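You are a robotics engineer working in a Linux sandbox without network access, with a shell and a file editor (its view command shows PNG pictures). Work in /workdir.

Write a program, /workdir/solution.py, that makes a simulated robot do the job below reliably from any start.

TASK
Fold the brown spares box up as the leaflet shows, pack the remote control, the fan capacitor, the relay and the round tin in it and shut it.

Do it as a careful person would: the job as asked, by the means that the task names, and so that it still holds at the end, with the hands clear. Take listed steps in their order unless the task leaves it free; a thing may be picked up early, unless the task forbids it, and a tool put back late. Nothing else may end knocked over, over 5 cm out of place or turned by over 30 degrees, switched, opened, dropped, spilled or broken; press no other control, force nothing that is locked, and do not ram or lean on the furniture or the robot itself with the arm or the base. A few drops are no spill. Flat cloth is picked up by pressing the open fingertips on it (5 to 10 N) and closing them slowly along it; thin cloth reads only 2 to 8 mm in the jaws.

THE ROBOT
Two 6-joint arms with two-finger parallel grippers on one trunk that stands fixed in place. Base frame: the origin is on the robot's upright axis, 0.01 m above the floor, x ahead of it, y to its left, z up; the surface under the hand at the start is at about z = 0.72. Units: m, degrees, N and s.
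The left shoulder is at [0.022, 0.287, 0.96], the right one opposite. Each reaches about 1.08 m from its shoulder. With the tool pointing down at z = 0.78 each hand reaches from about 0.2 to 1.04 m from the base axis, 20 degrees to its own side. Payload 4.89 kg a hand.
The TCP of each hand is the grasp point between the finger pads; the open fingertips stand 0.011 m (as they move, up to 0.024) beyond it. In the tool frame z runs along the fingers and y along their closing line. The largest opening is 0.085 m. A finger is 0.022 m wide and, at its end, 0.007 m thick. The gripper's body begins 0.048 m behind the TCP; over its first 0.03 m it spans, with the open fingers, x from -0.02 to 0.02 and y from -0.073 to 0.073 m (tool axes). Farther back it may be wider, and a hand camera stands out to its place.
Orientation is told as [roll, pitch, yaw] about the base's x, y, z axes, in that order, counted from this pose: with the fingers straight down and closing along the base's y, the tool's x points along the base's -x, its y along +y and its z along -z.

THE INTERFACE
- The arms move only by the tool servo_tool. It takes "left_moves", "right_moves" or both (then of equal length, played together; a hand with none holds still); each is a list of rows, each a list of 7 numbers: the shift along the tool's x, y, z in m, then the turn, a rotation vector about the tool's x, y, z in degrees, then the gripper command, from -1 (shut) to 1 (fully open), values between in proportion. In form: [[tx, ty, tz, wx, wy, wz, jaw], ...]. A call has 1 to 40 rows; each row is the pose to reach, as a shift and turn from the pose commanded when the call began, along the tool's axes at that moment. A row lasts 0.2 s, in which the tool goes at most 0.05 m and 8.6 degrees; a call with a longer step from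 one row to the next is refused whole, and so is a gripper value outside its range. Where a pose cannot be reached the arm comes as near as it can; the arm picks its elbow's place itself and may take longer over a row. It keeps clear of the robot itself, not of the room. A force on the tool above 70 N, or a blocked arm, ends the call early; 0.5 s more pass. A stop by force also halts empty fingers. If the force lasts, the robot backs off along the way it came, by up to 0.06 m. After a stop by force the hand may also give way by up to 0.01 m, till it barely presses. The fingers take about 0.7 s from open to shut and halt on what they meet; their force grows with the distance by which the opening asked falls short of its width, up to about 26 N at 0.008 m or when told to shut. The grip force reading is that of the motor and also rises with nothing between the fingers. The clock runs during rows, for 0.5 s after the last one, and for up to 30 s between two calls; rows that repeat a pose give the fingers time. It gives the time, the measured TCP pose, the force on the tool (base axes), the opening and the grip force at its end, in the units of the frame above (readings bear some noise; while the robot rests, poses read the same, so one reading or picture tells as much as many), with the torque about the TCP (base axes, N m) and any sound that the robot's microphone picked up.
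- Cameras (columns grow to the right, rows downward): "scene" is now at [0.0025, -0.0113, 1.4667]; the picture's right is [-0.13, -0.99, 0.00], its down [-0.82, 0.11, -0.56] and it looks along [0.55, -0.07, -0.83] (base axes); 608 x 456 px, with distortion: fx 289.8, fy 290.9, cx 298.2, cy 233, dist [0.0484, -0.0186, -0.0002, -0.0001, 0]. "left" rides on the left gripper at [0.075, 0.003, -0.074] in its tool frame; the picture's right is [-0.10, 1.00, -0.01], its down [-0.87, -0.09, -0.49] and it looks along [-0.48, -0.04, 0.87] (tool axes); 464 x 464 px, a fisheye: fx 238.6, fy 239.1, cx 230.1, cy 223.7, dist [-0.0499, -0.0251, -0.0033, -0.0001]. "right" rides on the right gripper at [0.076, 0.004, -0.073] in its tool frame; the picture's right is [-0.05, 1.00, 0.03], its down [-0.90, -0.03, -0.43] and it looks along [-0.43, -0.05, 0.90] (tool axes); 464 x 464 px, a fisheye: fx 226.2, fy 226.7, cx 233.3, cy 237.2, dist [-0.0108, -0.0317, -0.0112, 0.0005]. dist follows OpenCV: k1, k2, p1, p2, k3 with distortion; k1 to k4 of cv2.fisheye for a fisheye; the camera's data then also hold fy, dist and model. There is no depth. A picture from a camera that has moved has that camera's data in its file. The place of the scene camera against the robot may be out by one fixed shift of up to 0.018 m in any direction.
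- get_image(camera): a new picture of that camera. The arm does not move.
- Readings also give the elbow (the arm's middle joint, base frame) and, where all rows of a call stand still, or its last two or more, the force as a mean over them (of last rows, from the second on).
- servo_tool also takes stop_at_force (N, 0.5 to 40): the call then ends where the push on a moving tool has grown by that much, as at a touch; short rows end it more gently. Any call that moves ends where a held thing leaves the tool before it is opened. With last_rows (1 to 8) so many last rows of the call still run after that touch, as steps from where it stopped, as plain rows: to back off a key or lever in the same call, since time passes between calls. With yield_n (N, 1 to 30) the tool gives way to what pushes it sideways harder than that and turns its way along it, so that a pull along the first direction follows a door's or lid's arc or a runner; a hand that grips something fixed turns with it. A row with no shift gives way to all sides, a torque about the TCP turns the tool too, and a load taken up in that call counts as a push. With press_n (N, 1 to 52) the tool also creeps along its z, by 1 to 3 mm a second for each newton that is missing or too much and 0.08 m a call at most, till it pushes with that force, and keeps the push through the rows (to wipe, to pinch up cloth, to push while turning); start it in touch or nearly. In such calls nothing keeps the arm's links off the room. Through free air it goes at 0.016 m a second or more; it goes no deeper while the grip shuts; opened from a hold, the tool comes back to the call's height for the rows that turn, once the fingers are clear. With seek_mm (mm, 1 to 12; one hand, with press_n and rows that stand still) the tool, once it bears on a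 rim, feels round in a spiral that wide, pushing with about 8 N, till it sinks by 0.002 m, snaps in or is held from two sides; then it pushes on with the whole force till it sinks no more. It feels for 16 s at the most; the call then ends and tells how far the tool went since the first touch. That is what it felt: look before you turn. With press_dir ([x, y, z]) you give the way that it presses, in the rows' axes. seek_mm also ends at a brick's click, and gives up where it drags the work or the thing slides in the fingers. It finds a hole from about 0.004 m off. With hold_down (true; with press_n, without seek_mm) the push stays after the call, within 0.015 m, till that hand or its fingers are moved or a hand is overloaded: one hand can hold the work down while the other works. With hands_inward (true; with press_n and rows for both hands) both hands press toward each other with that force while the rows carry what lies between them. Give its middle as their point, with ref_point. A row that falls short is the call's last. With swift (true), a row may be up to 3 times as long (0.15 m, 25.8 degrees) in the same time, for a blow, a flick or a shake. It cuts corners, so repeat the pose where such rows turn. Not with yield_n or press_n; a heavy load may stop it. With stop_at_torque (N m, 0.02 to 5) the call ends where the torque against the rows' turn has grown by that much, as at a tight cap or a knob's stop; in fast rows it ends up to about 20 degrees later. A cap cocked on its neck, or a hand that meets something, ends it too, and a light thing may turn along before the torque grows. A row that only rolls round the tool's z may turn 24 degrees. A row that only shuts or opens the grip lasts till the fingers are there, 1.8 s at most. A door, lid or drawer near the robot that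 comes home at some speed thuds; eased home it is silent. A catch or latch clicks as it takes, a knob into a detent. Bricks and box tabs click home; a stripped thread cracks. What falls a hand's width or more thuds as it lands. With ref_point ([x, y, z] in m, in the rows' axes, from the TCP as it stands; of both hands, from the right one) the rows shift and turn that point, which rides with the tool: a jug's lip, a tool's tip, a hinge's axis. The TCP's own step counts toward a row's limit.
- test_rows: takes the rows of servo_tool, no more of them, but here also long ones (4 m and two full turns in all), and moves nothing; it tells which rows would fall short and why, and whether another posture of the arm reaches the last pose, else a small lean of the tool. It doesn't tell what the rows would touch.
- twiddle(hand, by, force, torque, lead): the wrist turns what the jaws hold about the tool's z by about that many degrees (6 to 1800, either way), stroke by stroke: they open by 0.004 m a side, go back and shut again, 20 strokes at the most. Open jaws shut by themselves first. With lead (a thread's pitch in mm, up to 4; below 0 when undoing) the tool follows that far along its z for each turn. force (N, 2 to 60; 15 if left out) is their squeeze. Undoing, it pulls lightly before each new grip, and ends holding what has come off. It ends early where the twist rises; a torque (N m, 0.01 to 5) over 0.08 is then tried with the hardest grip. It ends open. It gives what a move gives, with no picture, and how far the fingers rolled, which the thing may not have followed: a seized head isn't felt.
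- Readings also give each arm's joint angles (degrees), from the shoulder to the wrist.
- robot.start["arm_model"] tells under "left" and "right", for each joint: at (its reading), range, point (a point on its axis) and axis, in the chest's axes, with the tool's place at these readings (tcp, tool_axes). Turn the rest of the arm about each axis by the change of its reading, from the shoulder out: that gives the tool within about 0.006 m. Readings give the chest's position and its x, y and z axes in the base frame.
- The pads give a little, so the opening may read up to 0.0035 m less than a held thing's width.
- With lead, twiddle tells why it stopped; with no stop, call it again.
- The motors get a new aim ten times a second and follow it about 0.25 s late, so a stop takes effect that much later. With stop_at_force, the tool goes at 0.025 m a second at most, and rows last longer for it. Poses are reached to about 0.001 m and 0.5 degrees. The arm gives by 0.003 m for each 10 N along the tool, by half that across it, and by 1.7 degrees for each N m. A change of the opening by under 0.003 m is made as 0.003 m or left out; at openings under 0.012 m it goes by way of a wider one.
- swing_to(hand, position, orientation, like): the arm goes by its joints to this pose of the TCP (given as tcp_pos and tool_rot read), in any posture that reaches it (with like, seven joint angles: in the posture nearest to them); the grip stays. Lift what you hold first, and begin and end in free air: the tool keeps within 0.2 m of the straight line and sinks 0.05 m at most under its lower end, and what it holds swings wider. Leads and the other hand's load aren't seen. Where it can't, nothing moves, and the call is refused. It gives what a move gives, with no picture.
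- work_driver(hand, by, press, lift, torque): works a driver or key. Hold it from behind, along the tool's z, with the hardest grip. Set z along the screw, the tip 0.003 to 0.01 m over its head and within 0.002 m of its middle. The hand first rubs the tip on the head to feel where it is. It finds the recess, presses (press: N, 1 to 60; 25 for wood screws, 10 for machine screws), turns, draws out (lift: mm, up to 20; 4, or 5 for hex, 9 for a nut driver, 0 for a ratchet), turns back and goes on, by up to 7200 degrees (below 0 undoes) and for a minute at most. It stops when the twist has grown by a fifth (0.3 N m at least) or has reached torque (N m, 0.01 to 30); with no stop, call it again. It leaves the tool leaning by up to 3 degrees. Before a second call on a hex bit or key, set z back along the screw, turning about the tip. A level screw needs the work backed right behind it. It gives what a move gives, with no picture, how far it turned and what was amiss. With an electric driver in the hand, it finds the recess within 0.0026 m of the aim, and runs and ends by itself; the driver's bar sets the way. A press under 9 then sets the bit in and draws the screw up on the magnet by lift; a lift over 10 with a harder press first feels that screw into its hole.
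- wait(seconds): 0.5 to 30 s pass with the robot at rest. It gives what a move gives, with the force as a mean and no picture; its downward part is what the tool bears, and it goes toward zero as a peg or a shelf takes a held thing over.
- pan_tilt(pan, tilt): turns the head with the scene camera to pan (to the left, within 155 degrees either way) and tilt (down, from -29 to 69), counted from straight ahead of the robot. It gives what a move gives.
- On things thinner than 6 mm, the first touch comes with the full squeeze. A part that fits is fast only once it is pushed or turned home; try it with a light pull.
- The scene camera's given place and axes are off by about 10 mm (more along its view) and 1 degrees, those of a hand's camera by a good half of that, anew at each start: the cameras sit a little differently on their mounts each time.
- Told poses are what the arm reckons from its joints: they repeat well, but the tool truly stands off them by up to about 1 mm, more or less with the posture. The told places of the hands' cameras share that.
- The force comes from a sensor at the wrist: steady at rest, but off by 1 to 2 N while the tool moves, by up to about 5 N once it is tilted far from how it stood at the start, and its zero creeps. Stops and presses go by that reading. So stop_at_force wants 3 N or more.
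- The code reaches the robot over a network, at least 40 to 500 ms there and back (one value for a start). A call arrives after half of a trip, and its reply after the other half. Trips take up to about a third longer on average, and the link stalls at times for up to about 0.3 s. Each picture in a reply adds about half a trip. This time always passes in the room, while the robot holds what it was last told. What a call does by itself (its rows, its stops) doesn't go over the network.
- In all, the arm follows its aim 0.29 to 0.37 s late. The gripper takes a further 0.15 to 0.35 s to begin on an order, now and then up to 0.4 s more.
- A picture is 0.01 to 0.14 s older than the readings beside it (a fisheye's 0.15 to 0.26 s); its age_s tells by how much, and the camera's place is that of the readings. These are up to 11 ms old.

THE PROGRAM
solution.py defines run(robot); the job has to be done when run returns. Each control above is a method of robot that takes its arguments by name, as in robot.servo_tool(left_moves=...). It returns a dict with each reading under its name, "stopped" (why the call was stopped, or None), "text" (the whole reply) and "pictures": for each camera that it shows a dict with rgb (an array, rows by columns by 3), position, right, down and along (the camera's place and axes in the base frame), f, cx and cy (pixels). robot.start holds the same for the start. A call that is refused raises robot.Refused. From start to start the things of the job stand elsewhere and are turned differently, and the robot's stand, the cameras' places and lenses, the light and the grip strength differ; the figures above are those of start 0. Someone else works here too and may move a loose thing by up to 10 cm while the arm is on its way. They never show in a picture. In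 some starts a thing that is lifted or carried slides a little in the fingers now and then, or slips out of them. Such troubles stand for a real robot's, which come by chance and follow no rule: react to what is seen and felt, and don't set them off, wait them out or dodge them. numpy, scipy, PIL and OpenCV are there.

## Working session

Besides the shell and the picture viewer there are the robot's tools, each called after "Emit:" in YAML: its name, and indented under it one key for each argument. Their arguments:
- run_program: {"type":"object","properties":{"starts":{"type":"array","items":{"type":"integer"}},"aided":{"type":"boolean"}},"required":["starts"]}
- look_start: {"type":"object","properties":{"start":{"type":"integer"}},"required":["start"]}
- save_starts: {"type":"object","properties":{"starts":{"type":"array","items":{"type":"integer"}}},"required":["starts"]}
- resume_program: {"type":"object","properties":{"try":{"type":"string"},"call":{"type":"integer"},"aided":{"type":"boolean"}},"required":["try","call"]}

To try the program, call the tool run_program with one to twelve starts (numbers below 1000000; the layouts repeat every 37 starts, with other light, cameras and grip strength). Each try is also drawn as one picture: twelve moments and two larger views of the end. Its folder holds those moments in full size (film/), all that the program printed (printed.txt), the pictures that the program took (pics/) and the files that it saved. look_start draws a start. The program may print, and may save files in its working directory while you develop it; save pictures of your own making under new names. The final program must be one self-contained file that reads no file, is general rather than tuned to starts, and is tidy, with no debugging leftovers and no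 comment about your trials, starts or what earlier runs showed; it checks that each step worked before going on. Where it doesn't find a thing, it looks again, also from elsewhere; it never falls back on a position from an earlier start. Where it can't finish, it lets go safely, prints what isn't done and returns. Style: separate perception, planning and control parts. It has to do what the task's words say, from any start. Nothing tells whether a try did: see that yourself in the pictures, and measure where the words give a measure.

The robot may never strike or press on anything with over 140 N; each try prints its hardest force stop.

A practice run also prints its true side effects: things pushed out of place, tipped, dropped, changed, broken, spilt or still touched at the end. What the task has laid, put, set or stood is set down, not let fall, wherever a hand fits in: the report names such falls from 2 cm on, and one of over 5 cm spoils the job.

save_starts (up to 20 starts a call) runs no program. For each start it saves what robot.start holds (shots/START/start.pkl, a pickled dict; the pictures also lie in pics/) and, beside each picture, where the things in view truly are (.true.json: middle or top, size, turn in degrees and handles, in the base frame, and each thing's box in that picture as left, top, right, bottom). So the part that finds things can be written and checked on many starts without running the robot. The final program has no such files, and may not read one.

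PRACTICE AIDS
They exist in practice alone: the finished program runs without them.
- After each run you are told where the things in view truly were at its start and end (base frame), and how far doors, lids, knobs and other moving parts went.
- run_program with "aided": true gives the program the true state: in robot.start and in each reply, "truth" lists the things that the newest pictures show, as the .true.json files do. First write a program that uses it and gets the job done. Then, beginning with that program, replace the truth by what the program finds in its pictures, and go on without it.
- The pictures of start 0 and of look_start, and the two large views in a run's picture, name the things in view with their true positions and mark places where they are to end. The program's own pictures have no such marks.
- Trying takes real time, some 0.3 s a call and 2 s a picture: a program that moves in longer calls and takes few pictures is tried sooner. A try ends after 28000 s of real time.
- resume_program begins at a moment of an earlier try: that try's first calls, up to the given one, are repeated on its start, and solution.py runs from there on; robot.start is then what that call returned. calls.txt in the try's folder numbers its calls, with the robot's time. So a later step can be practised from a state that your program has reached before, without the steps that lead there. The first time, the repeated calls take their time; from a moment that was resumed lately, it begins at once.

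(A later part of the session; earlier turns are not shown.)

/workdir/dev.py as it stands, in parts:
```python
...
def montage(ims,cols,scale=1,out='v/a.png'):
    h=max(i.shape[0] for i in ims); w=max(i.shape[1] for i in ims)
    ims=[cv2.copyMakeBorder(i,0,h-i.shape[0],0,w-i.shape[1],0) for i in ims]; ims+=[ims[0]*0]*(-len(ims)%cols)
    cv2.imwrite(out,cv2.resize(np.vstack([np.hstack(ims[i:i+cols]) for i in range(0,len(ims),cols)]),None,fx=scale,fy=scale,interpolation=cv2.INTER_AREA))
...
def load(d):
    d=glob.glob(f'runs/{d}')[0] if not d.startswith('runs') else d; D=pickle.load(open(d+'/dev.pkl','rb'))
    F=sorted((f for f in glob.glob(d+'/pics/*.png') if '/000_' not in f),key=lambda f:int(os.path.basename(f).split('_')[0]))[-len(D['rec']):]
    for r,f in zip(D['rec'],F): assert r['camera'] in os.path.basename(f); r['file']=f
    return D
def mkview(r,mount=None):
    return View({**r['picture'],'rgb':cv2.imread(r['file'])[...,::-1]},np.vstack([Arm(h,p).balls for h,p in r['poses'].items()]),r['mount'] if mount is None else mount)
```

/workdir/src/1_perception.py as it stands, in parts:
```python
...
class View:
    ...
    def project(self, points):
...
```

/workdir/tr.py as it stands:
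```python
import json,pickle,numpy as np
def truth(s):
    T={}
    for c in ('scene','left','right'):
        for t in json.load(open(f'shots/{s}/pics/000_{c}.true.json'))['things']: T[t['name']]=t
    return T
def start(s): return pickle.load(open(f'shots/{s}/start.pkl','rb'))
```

Emit:
run_program:
  starts: [138,500050,500072,12,500001,500004,500002,500052,500062]
  aided: true

```text
start 138: the program ran to its end; ended at 1308 s after 637 calls; force stops 0; side effects: none; picture: runs/068_start138/film.png
truly, at the start (base frame, m): brown spares box middle [0.642, 0.061, 0.73], turned -20.0 degrees; remote control middle [0.451, -0.198, 0.742], turned 125.0 degrees; brown spares box inside top [0.642, 0.063, 0.732], turned -20.0 degrees; fan capacitor middle [0.413, -0.099, 0.743], turned 146.0 degrees; relay middle [0.363, -0.153, 0.744], turned 96.0 degrees; round tin middle [0.319, -0.216, 0.742], turned -100.0 degrees; brown spares box left side middle [0.526, 0.102, 0.73], turned to 0.0 degrees (shut 90.0, open 0.0); brown spares box left front ear middle [0.493, 0.01, 0.73], turned to -0.0 degrees (shut 90.0, open 0.0); brown spares box front wall middle [0.609, -0.031, 0.73], turned to -0.0 degrees (shut 90.0, open 0.0); brown spares box left back ear middle [0.558, 0.194, 0.73], turned to 0.0 degrees (shut 90.0, open 0.0); brown spares box wall top middle [0.599, -0.059, 0.73], turned to -0.0 degrees (shut 90.0, open 0.0); brown spares box back wall middle [0.674, 0.154, 0.73], turned to -0.0 degrees (shut 90.0, open 0.0); brown spares box inner wall middle [0.589, -0.087, 0.73], turned to -0.0 degrees (shut 90.0, open 0.0); brown spares box right side middle [0.758, 0.02, 0.73], turned to 0.0 degrees (shut 90.0, open 0.0); brown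 spares box left lid wing middle [0.601, 0.282, 0.73], turned to 0.0 degrees (shut 90.0, open 0.0); brown spares box right front ear middle [0.725, -0.072, 0.73], turned to -0.0 degrees (shut 90.0, open 0.0)
truly, at the end (base frame, m): brown spares box middle [0.643, 0.059, 0.73], turned -5.0 degrees; remote control middle [0.646, 0.094, 0.741], turned 85.0 degrees; brown spares box inside top [0.643, 0.061, 0.732], turned -5.0 degrees; fan capacitor middle [0.583, 0.043, 0.742], turned 85.0 degrees; relay middle [0.64, 0.036, 0.743], turned 85.0 degrees; round tin middle [0.319, -0.216, 0.742], turned -100.0 degrees; brown spares box lid flap middle [0.661, 0.271, 0.868], turned to 63.3 degrees (shut 90.0, open 0.0); blue picking tray middle [0.403, -0.19, 0.735], turned -43.0 degrees; brown spares box lid middle [0.657, 0.224, 0.805], turned to -0.2 degrees (shut 90.0, open 0.0); brown spares box right lid wing middle [0.748, 0.206, 0.823], turned to 89.7 degrees (shut 90.0, open 0.0); brown spares box left lid wing middle [0.566, 0.221, 0.823], turned to 93.1 degrees (shut 90.0, open 0.0); brown spares box wall top middle [0.637, -0.009, 0.784], turned to 84.6 degrees (shut 90.0, open 0.0); brown spares box back wall middle [0.651, 0.151, 0.747], turned to 38.7 degrees (shut 90.0, open 0.0); brown spares box front wall middle [0.637, -0.013, 0.757], turned to 89.5 degrees (shut 90.0, open 0.0); brown spares box right back ear middle [0.716, 0.121, 0.757], turned to 90.2 degrees (shut 90.0, open 0.0); brown spares box inner wall middle [0.638, -0.005, 0.758], turned to 94.6 degrees (shut 90.0, open 0.0)
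truly, parts that move: brown spares box left side turns from 90 (shut) to 0 (open) degrees: 0 at the start, 0 to 145.8 on the way, 89.2 at the end; brown spares box left front ear turns from 90 (shut) to 0 (open) degrees: -0 at the start, -26.7 to 143.7 on the way, 89.6 at the end; brown spares box front wall turns from 90 (shut) to 0 (open) degrees: -0 at the start, -0 to 92.7 on the way, 89.5 at the end; brown spares box left back ear turns from 90 (shut) to 0 (open) degrees: 0 at the start, -26.7 to 158.9 on the way, 91.5 at the end; brown spares box wall top turns from 90 (shut) to 0 (open) degrees: -0 at the start, -0.7 to 90.4 on the way, 84.6 at the end; brown spares box back wall turns from 90 (shut) to 0 (open) degrees: -0 at the start, -1.4 to 40.3 on the way, 38.7 at the end; brown spares box inner wall turns from 90 (shut) to 0 (open) degrees: -0 at the start, -0 to 121.1 on the way, 94.6 at the end; brown spares box right side turns from 90 (shut) to 0 (open) degrees: 0 at the start, 0 to 144.9 on the way, 89.2 at the end
fold up the front wall: the fold isn't seen to have stayed
pack the relay: the relay isn't where it was
pack the round tin: no item is to be seen
pack the round tin: no item is to be seen
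pack the round tin: no item is to be seen
pack the round tin: no item is to be seen

start 500050: the program ran to its end; ended at 1177 s after 579 calls; force stops 0; side effects: none; picture: runs/068_start500050/film.png
truly, at the start (base frame, m): brown spares box middle [0.705, 0.04, 0.729], turned -6.0 degrees; remote control middle [0.398, -0.181, 0.741], turned -161.0 degrees; brown spares box inside top [0.705, 0.041, 0.731], turned -6.0 degrees; fan capacitor middle [0.517, -0.187, 0.741], turned -54.0 degrees; relay middle [0.436, -0.096, 0.743], turned 117.0 degrees; round tin middle [0.449, -0.154, 0.741], turned -105.0 degrees; brown spares box left back ear middle [0.592, 0.149, 0.729], turned to 0.0 degrees (shut 90.0, open 0.0); brown spares box left lid wing middle [0.613, 0.244, 0.729], turned to 0.0 degrees (shut 90.0, open 0.0); brown spares box left side middle [0.583, 0.052, 0.729], turned to 0.0 degrees (shut 90.0, open 0.0); blue picking tray middle [0.447, -0.176, 0.734], turned -137.0 degrees; brown spares box back wall middle [0.715, 0.138, 0.729], turned to -0.0 degrees (shut 90.0, open 0.0); brown spares box lid middle [0.724, 0.23, 0.729], turned to -0.0 degrees (shut 90.0, open 0.0); brown spares box left front ear middle [0.573, -0.046, 0.729], turned to -0.0 degrees (shut 90.0, open 0.0); brown spares box lid flap middle [0.732, 0.318, 0.729], turned to 0.0 degrees (shut 90.0, open 0.0); brown spares box front wall middle [0.696, -0.058, 0.729], turned to -0.0 degrees (shut 90.0, open 0.0)
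truly, at the end (base frame, m): brown spares box middle [0.665, 0.057, 0.729], turned -5.0 degrees; remote control middle [0.398, -0.181, 0.741], turned -161.0 degrees; brown spares box inside top [0.665, 0.059, 0.731], turned -5.0 degrees; fan capacitor middle [0.611, 0.038, 0.74], turned -95.0 degrees; relay middle [0.659, 0.034, 0.742], turned 86.0 degrees; round tin middle [0.449, -0.154, 0.741], turned -105.0 degrees; brown spares box lid flap middle [0.682, 0.263, 0.873], turned to 62.7 degrees (shut 90.0, open 0.0); brown spares box left lid wing middle [0.584, 0.216, 0.825], turned to 85.7 degrees (shut 90.0, open 0.0); brown spares box lid middle [0.678, 0.219, 0.808], turned to 0.0 degrees (shut 90.0, open 0.0); brown spares box right lid wing middle [0.767, 0.201, 0.825], turned to 95.1 degrees (shut 90.0, open 0.0); blue picking tray middle [0.447, -0.176, 0.734], turned -137.0 degrees; brown spares box back wall middle [0.673, 0.149, 0.747], turned to 41.0 degrees (shut 90.0, open 0.0); brown spares box left back ear middle [0.603, 0.13, 0.756], turned to 91.8 degrees (shut 90.0, open 0.0); brown spares box wall top middle [0.66, -0.011, 0.783], turned to 84.8 degrees (shut 90.0, open 0.0); box leaflet middle [0.9, -0.179, 0.861], turned -127.0 degrees; brown spares box right back ear middle [0.738, 0.12, 0.756], turned to 90.5 degrees (shut 90.0, open 0.0)
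truly, parts that move: brown spares box left back ear turns from 90 (shut) to 0 (open) degrees: 0 at the start, -26.3 to 158.6 on the way, 91.8 at the end; brown spares box left lid wing turns from 90 (shut) to 0 (open) degrees: 0 at the start, 0 to 145.7 on the way, 85.7 at the end; brown spares box left side turns from 90 (shut) to 0 (open) degrees: 0 at the start, 0 to 145.7 on the way, 89.1 at the end; brown spares box back wall turns from 90 (shut) to 0 (open) degrees: -0 at the start, -1.3 to 42.7 on the way, 41 at the end; brown spares box lid turns from 90 (shut) to 0 (open) degrees: -0 at the start, -1.1 to 10.3 on the way, 0 at the end; brown spares box left front ear turns from 90 (shut) to 0 (open) degrees: -0 at the start, -26.3 to 144.6 on the way, 89.6 at the end; brown spares box lid flap turns from 90 (shut) to 0 (open) degrees: 0 at the start, 0 to 110.9 on the way, 62.7 at the end; brown spares box front wall turns from 90 (shut) to 0 (open) degrees: -0 at the start, -0 to 92.8 on the way, 89.5 at the end
fold up the front wall: the fold isn't seen to have stayed
pack the remote control: no item is to be seen
pack the remote control: no item is to be seen
pack the remote control: no item is to be seen
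pack the remote control: no item is to be seen

start 500072: the program ran to its end; ended at 1191 s after 506 calls; force stops 0; side effects: none; picture: runs/068_start500072/film.png
truly, at the start (base frame, m): brown spares box middle [0.745, 0.088, 0.734], turned -26.0 degrees; remote control middle [0.506, -0.155, 0.745], turned -27.0 degrees; brown spares box inside top [0.746, 0.09, 0.736], turned -26.0 degrees; fan capacitor middle [0.476, -0.281, 0.746], turned 123.0 degrees; relay middle [0.53, -0.231, 0.748], turned 80.0 degrees; round tin middle [0.586, -0.174, 0.746], turned 78.0 degrees; brown spares box left back ear middle [0.677, 0.23, 0.734], turned to 0.0 degrees (shut 90.0, open 0.0); brown spares box left side middle [0.634, 0.142, 0.734], turned to -0.0 degrees (shut 90.0, open 0.0); blue picking tray middle [0.526, -0.205, 0.739], turned 139.0 degrees; brown spares box left lid wing middle [0.73, 0.312, 0.734], turned to 0.0 degrees (shut 90.0, open 0.0); brown spares box left front ear middle [0.592, 0.054, 0.734], turned to -0.0 degrees (shut 90.0, open 0.0); brown spares box back wall middle [0.788, 0.177, 0.734], turned to -0.0 degrees (shut 90.0, open 0.0); brown spares box lid middle [0.829, 0.26, 0.734], turned to -0.0 degrees (shut 90.0, open 0.0); brown spares box front wall middle [0.702, 0.0, 0.734], turned to -0.0 degrees (shut 90.0, open 0.0); brown spares box wall top middle [0.689, -0.027, 0.734], turned to -0.0 degrees (shut 90.0, open 0.0); brown spares box lid flap middle [0.868, 0.34, 0.734], turned to 0.0 degrees (shut 90.0, open 0.0)
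truly, at the end (base frame, m): brown spares box middle [0.772, 0.088, 0.734], turned 20.0 degrees; remote control middle [0.762, 0.123, 0.744], turned -70.0 degrees; brown spares box inside top [0.772, 0.089, 0.736], turned 20.0 degrees; fan capacitor middle [0.727, 0.047, 0.745], turned 110.0 degrees; relay middle [0.78, 0.066, 0.746], turned 111.0 degrees; round tin middle [0.833, 0.085, 0.745], turned 100.0 degrees; blue picking tray middle [0.526, -0.205, 0.739], turned 139.0 degrees; brown spares box right back ear middle [0.813, 0.175, 0.761], turned to 89.5 degrees (shut 90.0, open 0.0); brown spares box back wall middle [0.748, 0.156, 0.761], turned to 87.6 degrees (shut 90.0, open 0.0); brown spares box left side middle [0.681, 0.055, 0.761], turned to 89.3 degrees (shut 90.0, open 0.0); brown spares box left lid wing middle [0.685, 0.061, 0.767], turned to 92.5 degrees (shut 90.0, open 0.0); brown spares box right lid wing middle [0.856, 0.122, 0.767], turned to 93.4 degrees (shut 90.0, open 0.0); brown spares box right side middle [0.863, 0.12, 0.761], turned to 89.3 degrees (shut 90.0, open 0.0); brown spares box wall top middle [0.795, 0.023, 0.787], turned to 84.6 degrees (shut 90.0, open 0.0); brown spares box lid middle [0.77, 0.094, 0.787], turned to 92.4 degrees (shut 90.0, open 0.0); brown spares box left back ear middle [0.686, 0.129, 0.761], turned to 89.5 degrees (shut 90.0, open 0.0)
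truly, parts that move: brown spares box left back ear turns from 90 (shut) to 0 (open) degrees: 0 at the start, -25.3 to 158.4 on the way, 89.5 at the end; brown spares box left side turns from 90 (shut) to 0 (open) degrees: -0 at the start, -0 to 145.3 on the way, 89.3 at the end; brown spares box left lid wing turns from 90 (shut) to 0 (open) degrees: 0 at the start, 0 to 157.4 on the way, 92.5 at the end; brown spares box left front ear turns from 90 (shut) to 0 (open) degrees: -0 at the start, -25.4 to 144.9 on the way, 89.6 at the end; brown spares box back wall turns from 90 (shut) to 0 (open) degrees: -0 at the start, -1.4 to 90.5 on the way, 87.6 at the end; brown spares box lid turns from 90 (shut) to 0 (open) degrees: -0 at the start, -1.3 to 92.4 on the way, 92.4 at the end; brown spares box front wall turns from 90 (shut) to 0 (open) degrees: -0 at the start, -0 to 92.8 on the way, 89.5 at the end; brown spares box wall top turns from 90 (shut) to 0 (open) degrees: -0 at the start, -0.5 to 90 on the way, 84.6 at the end
pack the relay: the relay isn't where it was

start 12: the program ran to its end; ended at 1397 s after 682 calls; force stops 0; side effects: none; picture: runs/068_start12/film.png
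truly, at the start (base frame, m): brown spares box middle [0.796, 0.081, 0.725], turned -22.0 degrees; remote control middle [0.456, -0.124, 0.736], turned -32.0 degrees; brown spares box inside top [0.797, 0.082, 0.726], turned -22.0 degrees; fan capacitor middle [0.517, -0.21, 0.737], turned 73.0 degrees; relay middle [0.53, -0.12, 0.738], turned 41.0 degrees; round tin middle [0.553, -0.061, 0.736], turned -111.0 degrees; brown spares box left side middle [0.682, 0.127, 0.725], turned to 0.0 degrees (shut 90.0, open 0.0); brown spares box left back ear middle [0.719, 0.217, 0.725], turned to 0.0 degrees (shut 90.0, open 0.0); brown spares box left front ear middle [0.646, 0.036, 0.725], turned to -0.0 degrees (shut 90.0, open 0.0); blue picking tray middle [0.513, -0.129, 0.729], turned 160.0 degrees; brown spares box left lid wing middle [0.765, 0.303, 0.725], turned to 0.0 degrees (shut 90.0, open 0.0); brown spares box back wall middle [0.833, 0.172, 0.725], turned to -0.0 degrees (shut 90.0, open 0.0); brown spares box inner wall middle [0.737, -0.065, 0.725], turned to 0.0 degrees (shut 90.0, open 0.0); brown spares box front wall middle [0.759, -0.01, 0.725], turned to -0.0 degrees (shut 90.0, open 0.0); brown spares box lid middle [0.868, 0.258, 0.725], turned to 0.0 degrees (shut 90.0, open 0.0); brown spares box wall top middle [0.748, -0.038, 0.725], turned to -0.0 degrees (shut 90.0, open 0.0)
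truly, at the end (base frame, m): brown spares box middle [0.802, 0.101, 0.725], turned 22.0 degrees; remote control middle [0.456, -0.124, 0.736], turned -32.0 degrees; brown spares box inside top [0.801, 0.103, 0.726], turned 22.0 degrees; fan capacitor middle [0.756, 0.059, 0.736], turned 112.0 degrees; relay middle [0.809, 0.079, 0.737], turned 112.0 degrees; round tin middle [0.863, 0.103, 0.735], turned -91.0 degrees; brown spares box lid flap middle [0.718, 0.304, 0.855], turned to 63.1 degrees (shut 90.0, open 0.0); brown spares box right lid wing middle [0.824, 0.284, 0.813], turned to 94.7 degrees (shut 90.0, open 0.0); blue picking tray middle [0.513, -0.128, 0.729], turned 160.0 degrees; brown spares box lid middle [0.737, 0.257, 0.795], turned to -0.5 degrees (shut 90.0, open 0.0); brown spares box right back ear middle [0.838, 0.19, 0.752], turned to 89.3 degrees (shut 90.0, open 0.0); brown spares box left lid wing middle [0.656, 0.214, 0.813], turned to 92.4 degrees (shut 90.0, open 0.0); brown spares box back wall middle [0.766, 0.187, 0.741], turned to 35.9 degrees (shut 90.0, open 0.0); brown spares box right side middle [0.891, 0.138, 0.752], turned to 89.1 degrees (shut 90.0, open 0.0); brown spares box left side middle [0.712, 0.064, 0.752], turned to 89.1 degrees (shut 90.0, open 0.0); brown spares box wall top middle [0.828, 0.038, 0.778], turned to 84.9 degrees (shut 90.0, open 0.0)
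truly, parts that move: brown spares box left side turns from 90 (shut) to 0 (open) degrees: 0 at the start, 0 to 144.7 on the way, 89.1 at the end; brown spares box left back ear turns from 90 (shut) to 0 (open) degrees: 0 at the start, -23.7 to 159.4 on the way, 92 at the end; brown spares box left front ear turns from 90 (shut) to 0 (open) degrees: -0 at the start, -23.8 to 145.9 on the way, 89.6 at the end; brown spares box left lid wing turns from 90 (shut) to 0 (open) degrees: 0 at the start, -0.3 to 156.3 on the way, 92.4 at the end; brown spares box back wall turns from 90 (shut) to 0 (open) degrees: -0 at the start, -1.5 to 36.4 on the way, 35.9 at the end; brown spares box inner wall turns from 90 (shut) to 0 (open) degrees: 0 at the start, 0 to 121.5 on the way, 94.3 at the end; brown spares box front wall turns from 90 (shut) to 0 (open) degrees: -0 at the start, -0 to 93.3 on the way, 89.5 at the end; brown spares box lid turns from 90 (shut) to 0 (open) degrees: 0 at the start, -1.9 to 9.9 on the way, -0.5 at the end
fold up the front wall: the fold isn't seen to have stayed
pack the remote control: no item is to be seen
pack the remote control: no item is to be seen
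pack the remote control: no item is to be seen
pack the remote control: no item is to be seen

start 500001: the program ran to its end; ended at 1540 s after 737 calls; force stops 0; side effects: none; picture: runs/068_start500001/film.png
truly, at the start (base frame, m): brown spares box middle [0.512, 0.456, 0.736], turned -9.0 degrees; remote control middle [0.599, 0.073, 0.748], turned -26.0 degrees; brown spares box inside top [0.512, 0.457, 0.738], turned -9.0 degrees; fan capacitor middle [0.616, -0.03, 0.748], turned -134.0 degrees; relay middle [0.661, 0.032, 0.75], turned 27.0 degrees; round tin middle [0.694, 0.075, 0.747], turned 47.0 degrees; brown spares box front wall middle [0.497, 0.359, 0.736], turned to -0.0 degrees (shut 90.0, open 0.0); brown spares box back wall middle [0.528, 0.553, 0.736], turned to -0.0 degrees (shut 90.0, open 0.0); brown spares box left side middle [0.391, 0.475, 0.736], turned to -0.0 degrees (shut 90.0, open 0.0); brown spares box wall top middle [0.492, 0.329, 0.736], turned to -0.0 degrees (shut 90.0, open 0.0); brown spares box right side middle [0.634, 0.436, 0.736], turned to 0.0 degrees (shut 90.0, open 0.0); brown spares box left front ear middle [0.375, 0.379, 0.736], turned to -0.0 degrees (shut 90.0, open 0.0); brown spares box inner wall middle [0.487, 0.3, 0.736], turned to -0.0 degrees (shut 90.0, open 0.0); brown spares box left back ear middle [0.406, 0.571, 0.736], turned to 0.0 degrees (shut 90.0, open 0.0); brown spares box right front ear middle [0.618, 0.34, 0.736], turned to -0.0 degrees (shut 90.0, open 0.0); brown spares box right back ear middle [0.649, 0.533, 0.736], turned to 0.0 degrees (shut 90.0, open 0.0)
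truly, at the end (base frame, m): brown spares box middle [0.491, 0.458, 0.736], turned -8.0 degrees; remote control middle [0.5, 0.495, 0.747], turned 83.0 degrees; brown spares box inside top [0.492, 0.46, 0.738], turned -8.0 degrees; fan capacitor middle [0.437, 0.444, 0.747], turned -97.0 degrees; relay middle [0.483, 0.434, 0.749], turned 83.0 degrees; round tin middle [0.694, 0.075, 0.747], turned 47.0 degrees; brown spares box lid flap middle [0.52, 0.672, 0.871], turned to 63.0 degrees (shut 90.0, open 0.0); brown spares box left lid wing middle [0.422, 0.626, 0.827], turned to 93.8 degrees (shut 90.0, open 0.0); brown spares box lid middle [0.513, 0.624, 0.809], turned to -0.2 degrees (shut 90.0, open 0.0); brown spares box right lid wing middle [0.602, 0.602, 0.827], turned to 93.9 degrees (shut 90.0, open 0.0); brown spares box wall top middle [0.482, 0.39, 0.79], turned to 83.2 degrees (shut 90.0, open 0.0); brown spares box back wall middle [0.504, 0.55, 0.752], turned to 37.4 degrees (shut 90.0, open 0.0); blue picking tray middle [0.645, 0.043, 0.741], turned 143.0 degrees; brown spares box front wall middle [0.482, 0.387, 0.763], turned to 89.5 degrees (shut 90.0, open 0.0); brown spares box left back ear middle [0.433, 0.533, 0.763], turned to 93.3 degrees (shut 90.0, open 0.0); brown spares box inner wall middle [0.483, 0.394, 0.764], turned to 96.0 degrees (shut 90.0, open 0.0)
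truly, parts that move: brown spares box front wall turns from 90 (shut) to 0 (open) degrees: -0 at the start, -0 to 92.9 on the way, 89.5 at the end; brown spares box back wall turns from 90 (shut) to 0 (open) degrees: -0 at the start, -1.6 to 41.5 on the way, 37.4 at the end; brown spares box left side turns from 90 (shut) to 0 (open) degrees: -0 at the start, -0 to 144.2 on the way, 89.2 at the end; brown spares box wall top turns from 90 (shut) to 0 (open) degrees: -0 at the start, -0 to 91.2 on the way, 83.2 at the end; brown spares box right side turns from 90 (shut) to 0 (open) degrees: 0 at the start, 0 to 146 on the way, 89.2 at the end; brown spares box left front ear turns from 90 (shut) to 0 (open) degrees: -0 at the start, -22.3 to 146.4 on the way, 89.6 at the end; brown spares box inner wall turns from 90 (shut) to 0 (open) degrees: -0 at the start, -0 to 120.8 on the way, 96 at the end; brown spares box left back ear turns from 90 (shut) to 0 (open) degrees: 0 at the start, -22.3 to 160.7 on the way, 93.3 at the end
pack the remote control: no item is to be seen
pack the remote control: no item is to be seen
pack the round tin: no item is to be seen
pack the round tin: no item is to be seen
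pack the round tin: no item is to be seen
pack the round tin: no item is to be seen

start 500004: the program ran to its end; ended at 1050 s after 478 calls; force stops 0; side effects: none; picture: runs/068_start500004/film.png
truly, at the start (base frame, m): brown spares box middle [0.733, 0.051, 0.725], turned -39.0 degrees; remote control middle [0.556, -0.273, 0.737], turned 37.0 degrees; brown spares box inside top [0.734, 0.053, 0.727], turned -39.0 degrees; fan capacitor middle [0.632, -0.349, 0.737], turned 178.0 degrees; relay middle [0.639, -0.205, 0.738], turned -24.0 degrees; round tin middle [0.629, -0.284, 0.737], turned -96.0 degrees; blue picking tray middle [0.584, -0.283, 0.73], turned 178.0 degrees; brown spares box left front ear middle [0.576, 0.054, 0.725], turned to -0.0 degrees (shut 90.0, open 0.0); brown spares box left side middle [0.638, 0.13, 0.725], turned to 0.0 degrees (shut 90.0, open 0.0); brown spares box front wall middle [0.671, -0.025, 0.725], turned to -0.0 degrees (shut 90.0, open 0.0); brown spares box wall top middle [0.652, -0.048, 0.725], turned to -0.0 degrees (shut 90.0, open 0.0); brown spares box inner wall middle [0.633, -0.07, 0.725], turned to -0.0 degrees (shut 90.0, open 0.0); brown spares box left back ear middle [0.7, 0.205, 0.725], turned to 0.0 degrees (shut 90.0, open 0.0); brown spares box back wall middle [0.796, 0.127, 0.725], turned to -0.0 degrees (shut 90.0, open 0.0); brown spares box right front ear middle [0.766, -0.102, 0.725], turned to -0.0 degrees (shut 90.0, open 0.0); brown spares box right side middle [0.828, -0.027, 0.725], turned to 0.0 degrees (shut 90.0, open 0.0)
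truly, at the end (base frame, m): brown spares box middle [0.736, 0.048, 0.725], turned 4.0 degrees; remote control middle [0.734, 0.084, 0.735], turned 95.0 degrees; brown spares box inside top [0.736, 0.049, 0.727], turned 4.0 degrees; fan capacitor middle [0.689, 0.023, 0.736], turned -86.0 degrees; relay middle [0.743, 0.026, 0.737], turned -86.0 degrees; round tin middle [0.798, 0.03, 0.736], turned -77.0 degrees; blue picking tray middle [0.584, -0.283, 0.73], turned 178.0 degrees; brown spares box right back ear middle [0.798, 0.121, 0.752], turned to 89.6 degrees (shut 90.0, open 0.0); brown spares box left side middle [0.64, 0.04, 0.752], turned to 89.6 degrees (shut 90.0, open 0.0); brown spares box left lid wing middle [0.645, 0.045, 0.756], turned to 91.8 degrees (shut 90.0, open 0.0); brown spares box back wall middle [0.731, 0.12, 0.752], turned to 87.7 degrees (shut 90.0, open 0.0); brown spares box wall top middle [0.741, -0.021, 0.778], turned to 85.1 degrees (shut 90.0, open 0.0); brown spares box right lid wing middle [0.826, 0.059, 0.756], turned to 93.1 degrees (shut 90.0, open 0.0); blue shirt middle [1.251, 0.302, 0.771], its own corners (two of the hem, then the upper outer ends) [[1.196, 0.226, 0.731], [1.244, 0.323, 0.729], [1.296, 0.157, 0.739], [1.161, 0.289, 0.728]], the middle of its top edge [1.348, 0.365, 0.732], 12% lying open; brown spares box right side middle [0.833, 0.055, 0.752], turned to 89.6 degrees (shut 90.0, open 0.0); brown spares box front wall middle [0.742, -0.024, 0.752], turned to 89.5 degrees (shut 90.0, open 0.0)
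truly, parts that move: brown spares box left front ear turns from 90 (shut) to 0 (open) degrees: -0 at the start, -21.8 to 143.3 on the way, 89.6 at the end; brown spares box left side turns from 90 (shut) to 0 (open) degrees: 0 at the start, 0 to 144 on the way, 89.6 at the end; brown spares box front wall turns from 90 (shut) to 0 (open) degrees: -0 at the start, -0 to 92.9 on the way, 89.5 at the end; brown spares box wall top turns from 90 (shut) to 0 (open) degrees: -0 at the start, -0.4 to 89.9 on the way, 85.1 at the end; brown spares box inner wall turns from 90 (shut) to 0 (open) degrees: -0 at the start, -0 to 120.9 on the way, 94.1 at the end; brown spares box left back ear turns from 90 (shut) to 0 (open) degrees: 0 at the start, -21.8 to 157 on the way, 89.6 at the end; brown spares box back wall turns from 90 (shut) to 0 (open) degrees: -0 at the start, -1.5 to 90.5 on the way, 87.7 at the end; brown spares box right front ear turns from 90 (shut) to 0 (open) degrees: -0 at the start, -25.3 to 146.3 on the way, 89.6 at the end

start 500002: the program ran to its end; ended at 1412 s after 596 calls; force stops 0; side effects: spares capacitor was dropped, not set down; fan capacitor was let fall 6 cm into its place; picture: runs/068_start500002/film.png
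truly, at the start (base frame, m): brown spares box middle [0.67, 0.173, 0.736], turned -44.0 degrees; remote control middle [0.512, -0.183, 0.749], turned -14.0 degrees; brown spares box inside top [0.671, 0.174, 0.738], turned -44.0 degrees; fan capacitor middle [0.445, -0.089, 0.748], turned 167.0 degrees; relay middle [0.428, -0.156, 0.75], turned 106.0 degrees; round tin middle [0.406, -0.219, 0.748], turned 72.0 degrees; brown spares box front wall middle [0.601, 0.103, 0.736], turned to -0.0 degrees (shut 90.0, open 0.0); brown spares box right side middle [0.758, 0.087, 0.736], turned to 0.0 degrees (shut 90.0, open 0.0); brown spares box back wall middle [0.739, 0.243, 0.736], turned to -0.0 degrees (shut 90.0, open 0.0); brown spares box wall top middle [0.58, 0.081, 0.736], turned to -0.0 degrees (shut 90.0, open 0.0); brown spares box right front ear middle [0.69, 0.017, 0.736], turned to -0.0 degrees (shut 90.0, open 0.0); brown spares box right back ear middle [0.826, 0.156, 0.736], turned to 0.0 degrees (shut 90.0, open 0.0); brown spares box inner wall middle [0.56, 0.06, 0.736], turned to -0.0 degrees (shut 90.0, open 0.0); brown spares box left side middle [0.582, 0.259, 0.736], turned to -0.0 degrees (shut 90.0, open 0.0); brown spares box left front ear middle [0.514, 0.189, 0.736], turned to -0.0 degrees (shut 90.0, open 0.0); brown spares box left back ear middle [0.651, 0.329, 0.736], turned to 0.0 degrees (shut 90.0, open 0.0)
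truly, at the end (base frame, m): brown spares box middle [0.698, 0.172, 0.736], turned -1.0 degrees; remote control middle [0.699, 0.209, 0.747], turned 90.0 degrees; brown spares box inside top [0.698, 0.174, 0.738], turned -1.0 degrees; fan capacitor middle [0.639, 0.142, 0.747], turned 91.0 degrees; relay middle [0.696, 0.15, 0.749], turned 90.0 degrees; round tin middle [0.754, 0.149, 0.747], turned 84.0 degrees; brown spares box lid flap middle [0.7, 0.378, 0.881], turned to 63.2 degrees (shut 90.0, open 0.0); brown spares box right lid wing middle [0.79, 0.322, 0.832], turned to 94.6 degrees (shut 90.0, open 0.0); brown spares box lid middle [0.699, 0.334, 0.815], turned to 0.1 degrees (shut 90.0, open 0.0); blue picking tray middle [0.48, -0.162, 0.741], turned -13.0 degrees; brown spares box left lid wing middle [0.607, 0.324, 0.832], turned to 89.8 degrees (shut 90.0, open 0.0); brown spares box right back ear middle [0.766, 0.239, 0.763], turned to 92.1 degrees (shut 90.0, open 0.0); brown spares box back wall middle [0.699, 0.264, 0.754], turned to 41.2 degrees (shut 90.0, open 0.0); brown spares box left side middle [0.601, 0.173, 0.763], turned to 89.0 degrees (shut 90.0, open 0.0); brown spares box right side middle [0.795, 0.171, 0.763], turned to 89.1 degrees (shut 90.0, open 0.0); blue shirt middle [1.209, 0.387, 0.783], its own corners (two of the hem, then the upper outer ends) [[1.154, 0.311, 0.742], [1.202, 0.408, 0.741], [1.254, 0.242, 0.751], [1.119, 0.374, 0.74]], the middle of its top edge [1.306, 0.449, 0.744], 12% lying open
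truly, parts that move: brown spares box front wall turns from 90 (shut) to 0 (open) degrees: -0 at the start, -0 to 93.1 on the way, 89.5 at the end; brown spares box right side turns from 90 (shut) to 0 (open) degrees: 0 at the start, 0 to 144.1 on the way, 89.1 at the end; brown spares box back wall turns from 90 (shut) to 0 (open) degrees: -0 at the start, -1.5 to 43 on the way, 41.2 at the end; brown spares box wall top turns from 90 (shut) to 0 (open) degrees: -0 at the start, -0 to 89.6 on the way, 85.5 at the end; brown spares box right front ear turns from 90 (shut) to 0 (open) degrees: -0 at the start, -22.1 to 145.4 on the way, 89.6 at the end; brown spares box right back ear turns from 90 (shut) to 0 (open) degrees: 0 at the start, -22.1 to 158.1 on the way, 92.1 at the end; brown spares box inner wall turns from 90 (shut) to 0 (open) degrees: -0 at the start, -0 to 121.3 on the way, 93.7 at the end; brown spares box left side turns from 90 (shut) to 0 (open) degrees: -0 at the start, -0 to 145.5 on the way, 89 at the end
pack the fan capacitor: the item slipped out of the fingers
pack the fan capacitor: a finger met something
pack the fan capacitor: a finger met something
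pack the fan capacitor: a finger met something

start 500052: the program ran to its end; ended at 1153 s after 494 calls; force stops 0; side effects: none; picture: runs/068_start500052/film.png
truly, at the start (base frame, m): brown spares box middle [0.68, -0.073, 0.723], turned -26.0 degrees; remote control middle [0.436, -0.269, 0.735], turned -160.0 degrees; brown spares box inside top [0.68, -0.071, 0.725], turned -26.0 degrees; fan capacitor middle [0.331, -0.246, 0.735], turned 75.0 degrees; relay middle [0.366, -0.303, 0.736], turned -167.0 degrees; round tin middle [0.392, -0.355, 0.735], turned 38.0 degrees; brown spares box left back ear middle [0.611, 0.069, 0.723], turned to 0.0 degrees (shut 90.0, open 0.0); brown spares box left lid wing middle [0.663, 0.151, 0.723], turned to 0.0 degrees (shut 90.0, open 0.0); brown spares box back wall middle [0.722, 0.016, 0.723], turned to -0.0 degrees (shut 90.0, open 0.0); brown spares box left side middle [0.569, -0.019, 0.723], turned to 0.0 degrees (shut 90.0, open 0.0); brown spares box lid middle [0.763, 0.1, 0.723], turned to -0.0 degrees (shut 90.0, open 0.0); blue picking tray middle [0.394, -0.297, 0.728], turned 22.0 degrees; brown spares box lid flap middle [0.801, 0.179, 0.723], turned to 0.0 degrees (shut 90.0, open 0.0); brown spares box left front ear middle [0.527, -0.107, 0.723], turned to -0.0 degrees (shut 90.0, open 0.0); brown spares box right back ear middle [0.833, -0.038, 0.723], turned to 0.0 degrees (shut 90.0, open 0.0); brown spares box right lid wing middle [0.865, 0.054, 0.723], turned to 0.0 degrees (shut 90.0, open 0.0)
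truly, at the end (base frame, m): brown spares box middle [0.68, -0.072, 0.723], turned 4.0 degrees; remote control middle [0.679, -0.038, 0.734], turned -85.0 degrees; brown spares box inside top [0.68, -0.07, 0.725], turned 4.0 degrees; fan capacitor middle [0.625, -0.1, 0.734], turned 95.0 degrees; relay middle [0.686, -0.093, 0.735], turned -85.0 degrees; round tin middle [0.738, -0.09, 0.734], turned 57.0 degrees; blue picking tray middle [0.394, -0.297, 0.728], turned 22.0 degrees; brown spares box right back ear middle [0.742, 0.001, 0.75], turned to 89.6 degrees (shut 90.0, open 0.0); brown spares box back wall middle [0.675, 0.0, 0.75], turned to 87.7 degrees (shut 90.0, open 0.0); brown spares box wall top middle [0.685, -0.14, 0.777], turned to 82.8 degrees (shut 90.0, open 0.0); brown spares box left side middle [0.584, -0.079, 0.75], turned to 89.6 degrees (shut 90.0, open 0.0); brown spares box left lid wing middle [0.589, -0.074, 0.754], turned to 92.1 degrees (shut 90.0, open 0.0); brown spares box front wall middle [0.685, -0.144, 0.75], turned to 89.5 degrees (shut 90.0, open 0.0); brown spares box inner wall middle [0.685, -0.137, 0.751], turned to 96.4 degrees (shut 90.0, open 0.0); brown spares box lid flap middle [0.684, -0.132, 0.75], turned to 85.7 degrees (shut 90.0, open 0.0); brown spares box left back ear middle [0.608, -0.009, 0.75], turned to 89.6 degrees (shut 90.0, open 0.0)
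truly, parts that move: brown spares box left back ear turns from 90 (shut) to 0 (open) degrees: 0 at the start, -25.1 to 154.2 on the way, 89.6 at the end; brown spares box left lid wing turns from 90 (shut) to 0 (open) degrees: 0 at the start, 0 to 156.9 on the way, 92.1 at the end; brown spares box back wall turns from 90 (shut) to 0 (open) degrees: -0 at the start, -1.4 to 90.5 on the way, 87.7 at the end; brown spares box left side turns from 90 (shut) to 0 (open) degrees: 0 at the start, 0 to 145.2 on the way, 89.6 at the end; brown spares box lid turns from 90 (shut) to 0 (open) degrees: -0 at the start, -1.1 to 94.1 on the way, 94.1 at the end; brown spares box lid flap turns from 90 (shut) to 0 (open) degrees: 0 at the start, 0 to 111.8 on the way, 85.7 at the end; brown spares box left front ear turns from 90 (shut) to 0 (open) degrees: -0 at the start, -25.1 to 145.9 on the way, 89.6 at the end; brown spares box right back ear turns from 90 (shut) to 0 (open) degrees: 0 at the start, -23.7 to 155.8 on the way, 89.6 at the end

start 500062: the program ran to its end; ended at 1475 s after 618 calls; force stops 0; side effects: none; picture: runs/068_start500062/film.png
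truly, at the start (base frame, m): brown spares box middle [0.446, 0.588, 0.736], turned -2.0 degrees; remote control middle [0.433, 0.22, 0.747], turned 50.0 degrees; brown spares box inside top [0.446, 0.59, 0.737], turned -2.0 degrees; fan capacitor middle [0.355, 0.193, 0.748], turned 171.0 degrees; relay middle [0.401, 0.156, 0.75], turned 140.0 degrees; round tin middle [0.464, 0.102, 0.748], turned -6.0 degrees; blue picking tray middle [0.427, 0.185, 0.74], turned 64.0 degrees; brown spares box back wall middle [0.449, 0.686, 0.736], turned to -0.0 degrees (shut 90.0, open 0.0); brown spares box left back ear middle [0.326, 0.689, 0.736], turned to 0.0 degrees (shut 90.0, open 0.0); brown spares box left side middle [0.323, 0.591, 0.736], turned to 0.0 degrees (shut 90.0, open 0.0); brown spares box lid middle [0.452, 0.779, 0.736], turned to 0.0 degrees (shut 90.0, open 0.0); brown spares box right back ear middle [0.572, 0.682, 0.736], turned to 0.0 degrees (shut 90.0, open 0.0); brown spares box right side middle [0.569, 0.584, 0.736], turned to 0.0 degrees (shut 90.0, open 0.0); brown spares box front wall middle [0.443, 0.49, 0.736], turned to -0.0 degrees (shut 90.0, open 0.0); brown spares box left lid wing middle [0.34, 0.785, 0.736], turned to 0.0 degrees (shut 90.0, open 0.0); brown spares box wall top middle [0.442, 0.46, 0.736], turned to -0.0 degrees (shut 90.0, open 0.0)
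truly, at the end (base frame, m): brown spares box middle [0.465, 0.547, 0.736], turned 14.0 degrees; remote control middle [0.459, 0.585, 0.746], turned 104.0 degrees; brown spares box inside top [0.464, 0.549, 0.737], turned 14.0 degrees; fan capacitor middle [0.425, 0.514, 0.747], turned -77.0 degrees; relay middle [0.468, 0.524, 0.749], turned 104.0 degrees; round tin middle [0.524, 0.538, 0.747], turned 39.0 degrees; blue picking tray middle [0.427, 0.185, 0.74], turned 64.0 degrees; blue shirt middle [0.702, 1.056, 0.782], its own corners (two of the hem, then the upper outer ends) [[0.705, 0.963, 0.743], [0.683, 1.068, 0.74], [0.826, 0.969, 0.75], [0.638, 0.991, 0.739]], the middle of its top edge [0.74, 1.165, 0.743], 12% lying open; brown spares box back wall middle [0.448, 0.618, 0.763], turned to 87.6 degrees (shut 90.0, open 0.0); brown spares box right back ear middle [0.514, 0.629, 0.763], turned to 89.5 degrees (shut 90.0, open 0.0); brown spares box left back ear middle [0.384, 0.598, 0.762], turned to 89.5 degrees (shut 90.0, open 0.0)
truly, parts that move: brown spares box back wall turns from 90 (shut) to 0 (open) degrees: -0 at the start, -1.5 to 90.5 on the way, 87.6 at the end; brown spares box left back ear turns from 90 (shut) to 0 (open) degrees: 0 at the start, -21.5 to 154.2 on the way, 89.5 at the end; brown spares box left side turns from 90 (shut) to 0 (open) degrees: 0 at the start, 0 to 143.9 on the way, 90.2 at the end; brown spares box lid turns from 90 (shut) to 0 (open) degrees: 0 at the start, -1.6 to 92.9 on the way, 92.9 at the end; brown spares box right back ear turns from 90 (shut) to 0 (open) degrees: 0 at the start, -26 to 155.9 on the way, 89.5 at the end; brown spares box right side turns from 90 (shut) to 0 (open) degrees: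 0 at the start, 0 to 145.6 on the way, 89.4 at the end; brown spares box front wall turns from 90 (shut) to 0 (open) degrees: -0 at the start, -0 to 91.8 on the way, 89.5 at the end; brown spares box left lid wing turns from 90 (shut) to 0 (open) degrees: 0 at the start, 0 to 156.2 on the way, 92 at the end
find the blank: the pictures of the blank don't agree
```

```bash
cd /workdir && cat src/2_items.py; cat it1.py; grep -E "ITEMS|CONFIRM|PRINT" runs/068_start500002/log.txt | cut -c1-260
```

```text
CELL, SEARCH_REACH, LABEL_SHARE = 1.5, 210.0, 0.9
GOOD_MATCH, GOOD_EDGES = 1.0, 0.42


def top_outline(kind, yaw, scale):
    """Points round an item's top, and round the label of a round one, and the normals there; as complex numbers."""
    if kind.round:
        normals = np.exp(2j * np.pi * np.arange(80) / 80)
        points = normals * kind.size[0] / 2 * np.tile([1, LABEL_SHARE], 40)
    else:
        normals = np.repeat([1, 1j, -1, -1j], 20)
        square = normals * (1 + 1j * np.tile(np.linspace(-0.92, 0.92, 20), 4)) / 2
        points = square.real * kind.size[0] + 1j * square.imag * kind.size[1]
    spin = np.exp(1j * np.radians(yaw))
    return points * spin * scale, normals * spin


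class Plan:
    """Pictures laid onto the level of an item's top round a point: their colours against the usual, and their edges."""

    def __init__(self, views, kind, middle, reach):
        self.kind, self.points = kind, middle + grid((-reach, reach), (-reach, reach), 0, CELL)
        colours, edges, count = [], 0.0, 0
        for view in views:
            shades, seen = view.values(np.log(view.rgb + 15), self.points)
            slopes = np.gradient(shades, CELL, axis=1) + 1j * np.gradient(shades, CELL, axis=0)
            edges = edges + seen * (slopes ** 2).sum(2) / ((abs(slopes) ** 2).sum(2) + 0.06 ** 2)
            colours.append(np.where(seen[..., None], shades - np.median(shades[seen], 0), np.inf))
            count = count + seen
        edges = edges / np.maximum(count, len(views) * 0.7)
        self.edges = np.float32(np.dstack([edges.real, edges.imag]))
        darker = np.maximum(count - 1, 0)[None, ..., None] // 2
        self.colours = np.nan_to_num(np.take_along_axis(np.sort(colours, 0), darker, 0)[0], posinf=0)

    def likeness(self):
        """How well the colour round each point suits the item, and how much print there is."""
        def mean(image):
            return cv2.blur(image, (17, 17))

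        tint = cv2.morphologyEx(np.tanh(self.colours @ self.kind.colour), cv2.MORPH_CLOSE, np.ones((7, 7)))
        unaligned = mean(np.linalg.norm(self.edges, axis=2)) - np.linalg.norm(mean(self.edges), axis=2)
        return mean(tint) / 2 + unaligned

    def edge_fits(self, yaw, scale):
        """How well the item's outline follows the edges round each point, up to 1."""
        points, normals = top_outline(self.kind, yaw, scale)
        kernel = np.zeros((91, 91), complex)
        np.add.at(kernel, tuple(np.int32(np.round([points.imag / CELL, points.real / CELL])) + 45), normals ** 2)
        parts = kernel.real / len(points), kernel.imag / len(points)
        return sum(cv2.filter2D(self.edges[..., i], -1, part) for i, part in enumerate(parts))

    def misfit(self, values):
        x, y, yaw, scale = values
        points, normals = top_outline(self.kind, yaw, scale)
        pixels = (np.c_[points.real + x, points.imag + y] - self.points[0, 0, :2]) / CELL
        return (scale - 1) ** 2 - (sample(self.edges, pixels[None])[0] @ (1, -1j) * normals ** 2).real.mean()

    def match(self, bonus, yaws):
        """The score and the block of the item's best match with the edges, given a bonus for each point."""
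        matches = []
        for yaw, scale in itertools.product([0] if self.kind.round else yaws, (0.92, 0.98, 1.04)):
            _, score, _, cell = cv2.minMaxLoc(self.edge_fits(yaw, scale) + bonus)
            matches.append((score, *self.points[cell[::-1]], yaw, scale))
        score, x, y, top, yaw, scale = max(matches)
        simplex = (x, y, yaw, scale) + np.diag([1, 1, 2, 0.03], -1)[:, :4]
        x, y, yaw, scale = minimize(self.misfit, simplex[0], method="Nelder-Mead",
                                    options={"initial_simplex": simplex, "xatol": 0.02}).x
        size = np.multiply(self.kind.size, scale)
        return score, Block(Frame(np.array([x, y, top - size[2] / 2]), turn(Z, 0 if self.kind.round else yaw)), size)


def find_items(views, floor):
    """The blocks of the items that lie round a point of a level floor."""
    plans = {name: Plan(views, kind, floor + Z * kind.size, SEARCH_REACH) for name, kind in ITEMS.items()}
    items, taken = {}, False
    while plans:
        matches = {name: plan.match(plan.likeness() - 9 * taken, range(0, 180, 3)) for name, plan in plans.items()}
        name, (score, item) = max(matches.items(), key=lambda match: match[1][0])
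        if score < GOOD_MATCH:
            break
        items[name] = item
        taken |= (abs(item.frame.inverse()(plans.pop(name).points)) < item.size / 2 + 10).all(2)
    return items


def confirm_item(view, name, item):
    """An item as a close picture shows it, or None where it doesn't lie as it did."""
    plan = Plan([view], ITEMS[name], item.frame(Z * item.size / 2), 80)
    near = np.linalg.norm((plan.points - item.frame.o)[..., :2], axis=2) < 7
    score, found = plan.match(near - 1.0, turn_between(np.eye(3), item.frame.R)[2] + np.arange(-6, 7, 3))
    return found if score > GOOD_EDGES else None
from it0 import *
import dev
from multiprocessing import Pool
S,C=sets()
def one(k):
    d,i,R=S[k]; T=R[-1]['T']; views=[mkview(r) for r in R]; fl=R[-1]['args'][0]
    if isinstance(fl,Block): fl=fl.frame.o-Z*2
    t0=time.time(); W=[n for n in ITEMS if n in R[-1]["items"]]; F=find_items(views,fl); out={}
    for n in W:
        t=titem(T,n); f=F.get(n); out[n]=np.r_[t.frame.inverse()(f.frame.o),(turn_between(t.frame.R,f.frame.R)[2]+90)%180-90 if not ITEMS[n].round else 0,(f.size-t.size)[:2]] if f else np.full(6,99)
    return d,i,out
with Pool(2) as p: Rr=p.map(one,range(len(S)),1)
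for n in ITEMS:
    A=[(d,i,o[n]) for d,i,o in Rr if n in o]; E=np.array([a[2] for a in A]); m=np.median(E,0)
    print(n,'median',m,'min',E.min(0),'max',E.max(0))
    for d,i,e in A:
        if (abs(e-m)>(3,3,9,4,4,9)).any(): print('   ',d,i,V(e))
 ITEMS34 remote control:(0.4 1.7 -0.7 0.4 -0.6 -0.4) fan capacitor:(-1.0 -1.7 1.5 -0.5 -3.8 -2.9) relay:(0.0 -0.7 0.2 0.4 0.4 0.7) round tin:(0.8 -0.7 0.3 -72.0 1.9 1.9)
 CONFIRM35 remote control:(1.4 0.5 -0.6 0.4 -1.2 -2.1)
 CONFIRM37 fan capacitor:(-1.8 -0.1 0.9 -0.6 -0.7 -0.7)
PRINT pack the fan capacitor: the item slipped out of the fingers
 ITEMS42 fan capacitor:None relay:(-1.3 0.6 0.2 0.2 0.4 0.6) round tin:(-0.6 -0.5 0.3 -72.0 1.8 1.8)
 CONFIRM43 relay:(-1.4 -1.5 0.6 0.7 -0.6 -0.2)
 CONFIRM45 round tin:(0.2 -1.4 0.9 -72.0 -0.4 -0.4)
 ITEMS51 fan capacitor:None
 ITEMS55 fan capacitor:(-0.2 -0.8 2.5 1.3 -3.9 -3.0)
 CONFIRM56 fan capacitor:(-0.3 -2.5 2.4 -0.8 -3.2 -2.5)
PRINT pack the fan capacitor: a finger met something
 ITEMS61 fan capacitor:None
 ITEMS65 fan capacitor:(-0.4 -0.6 2.5 0.7 -3.9 -3.0)
 CONFIRM66 fan capacitor:(-0.4 -0.2 2.6 0.8 -4.3 -3.3)
PRINT pack the fan capacitor: a finger met something
 ITEMS71 fan capacitor:None
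 ITEMS75 fan capacitor:(-0.6 -0.7 2.4 0.4 -3.3 -2.6)
 CONFIRM76 fan capacitor:(-0.4 0.5 2.5 -0.5 -3.6 -2.8)
PRINT pack the fan capacitor: a finger met something
```

```bash
cd /workdir && cat > t26.py <<'E'
from dev import *
ims=[]
for s in sys.argv[1:]:
    R=load(s)['rec']; i=[i for i,r in enumerate(R) if 'items' in r][0]
    for k in range(i-3,i+1):
        v=mkview(R[k]); c=np.int32(v.project(R[i]['args'][0])); im=cv2.getRectSubPix(cv2.imread(R[k]['file']),(260,230),tuple(map(float,c))); cv2.putText(im,f'{s[9:]}:{k}',(5,15),0,.45,(0,0,255),1); ims.append(im)
montage(ims,4,1.6)
E
python3 t26.py 068_start138 068_start500050 068_start12 068_start500001
```

```text
(no output)
```

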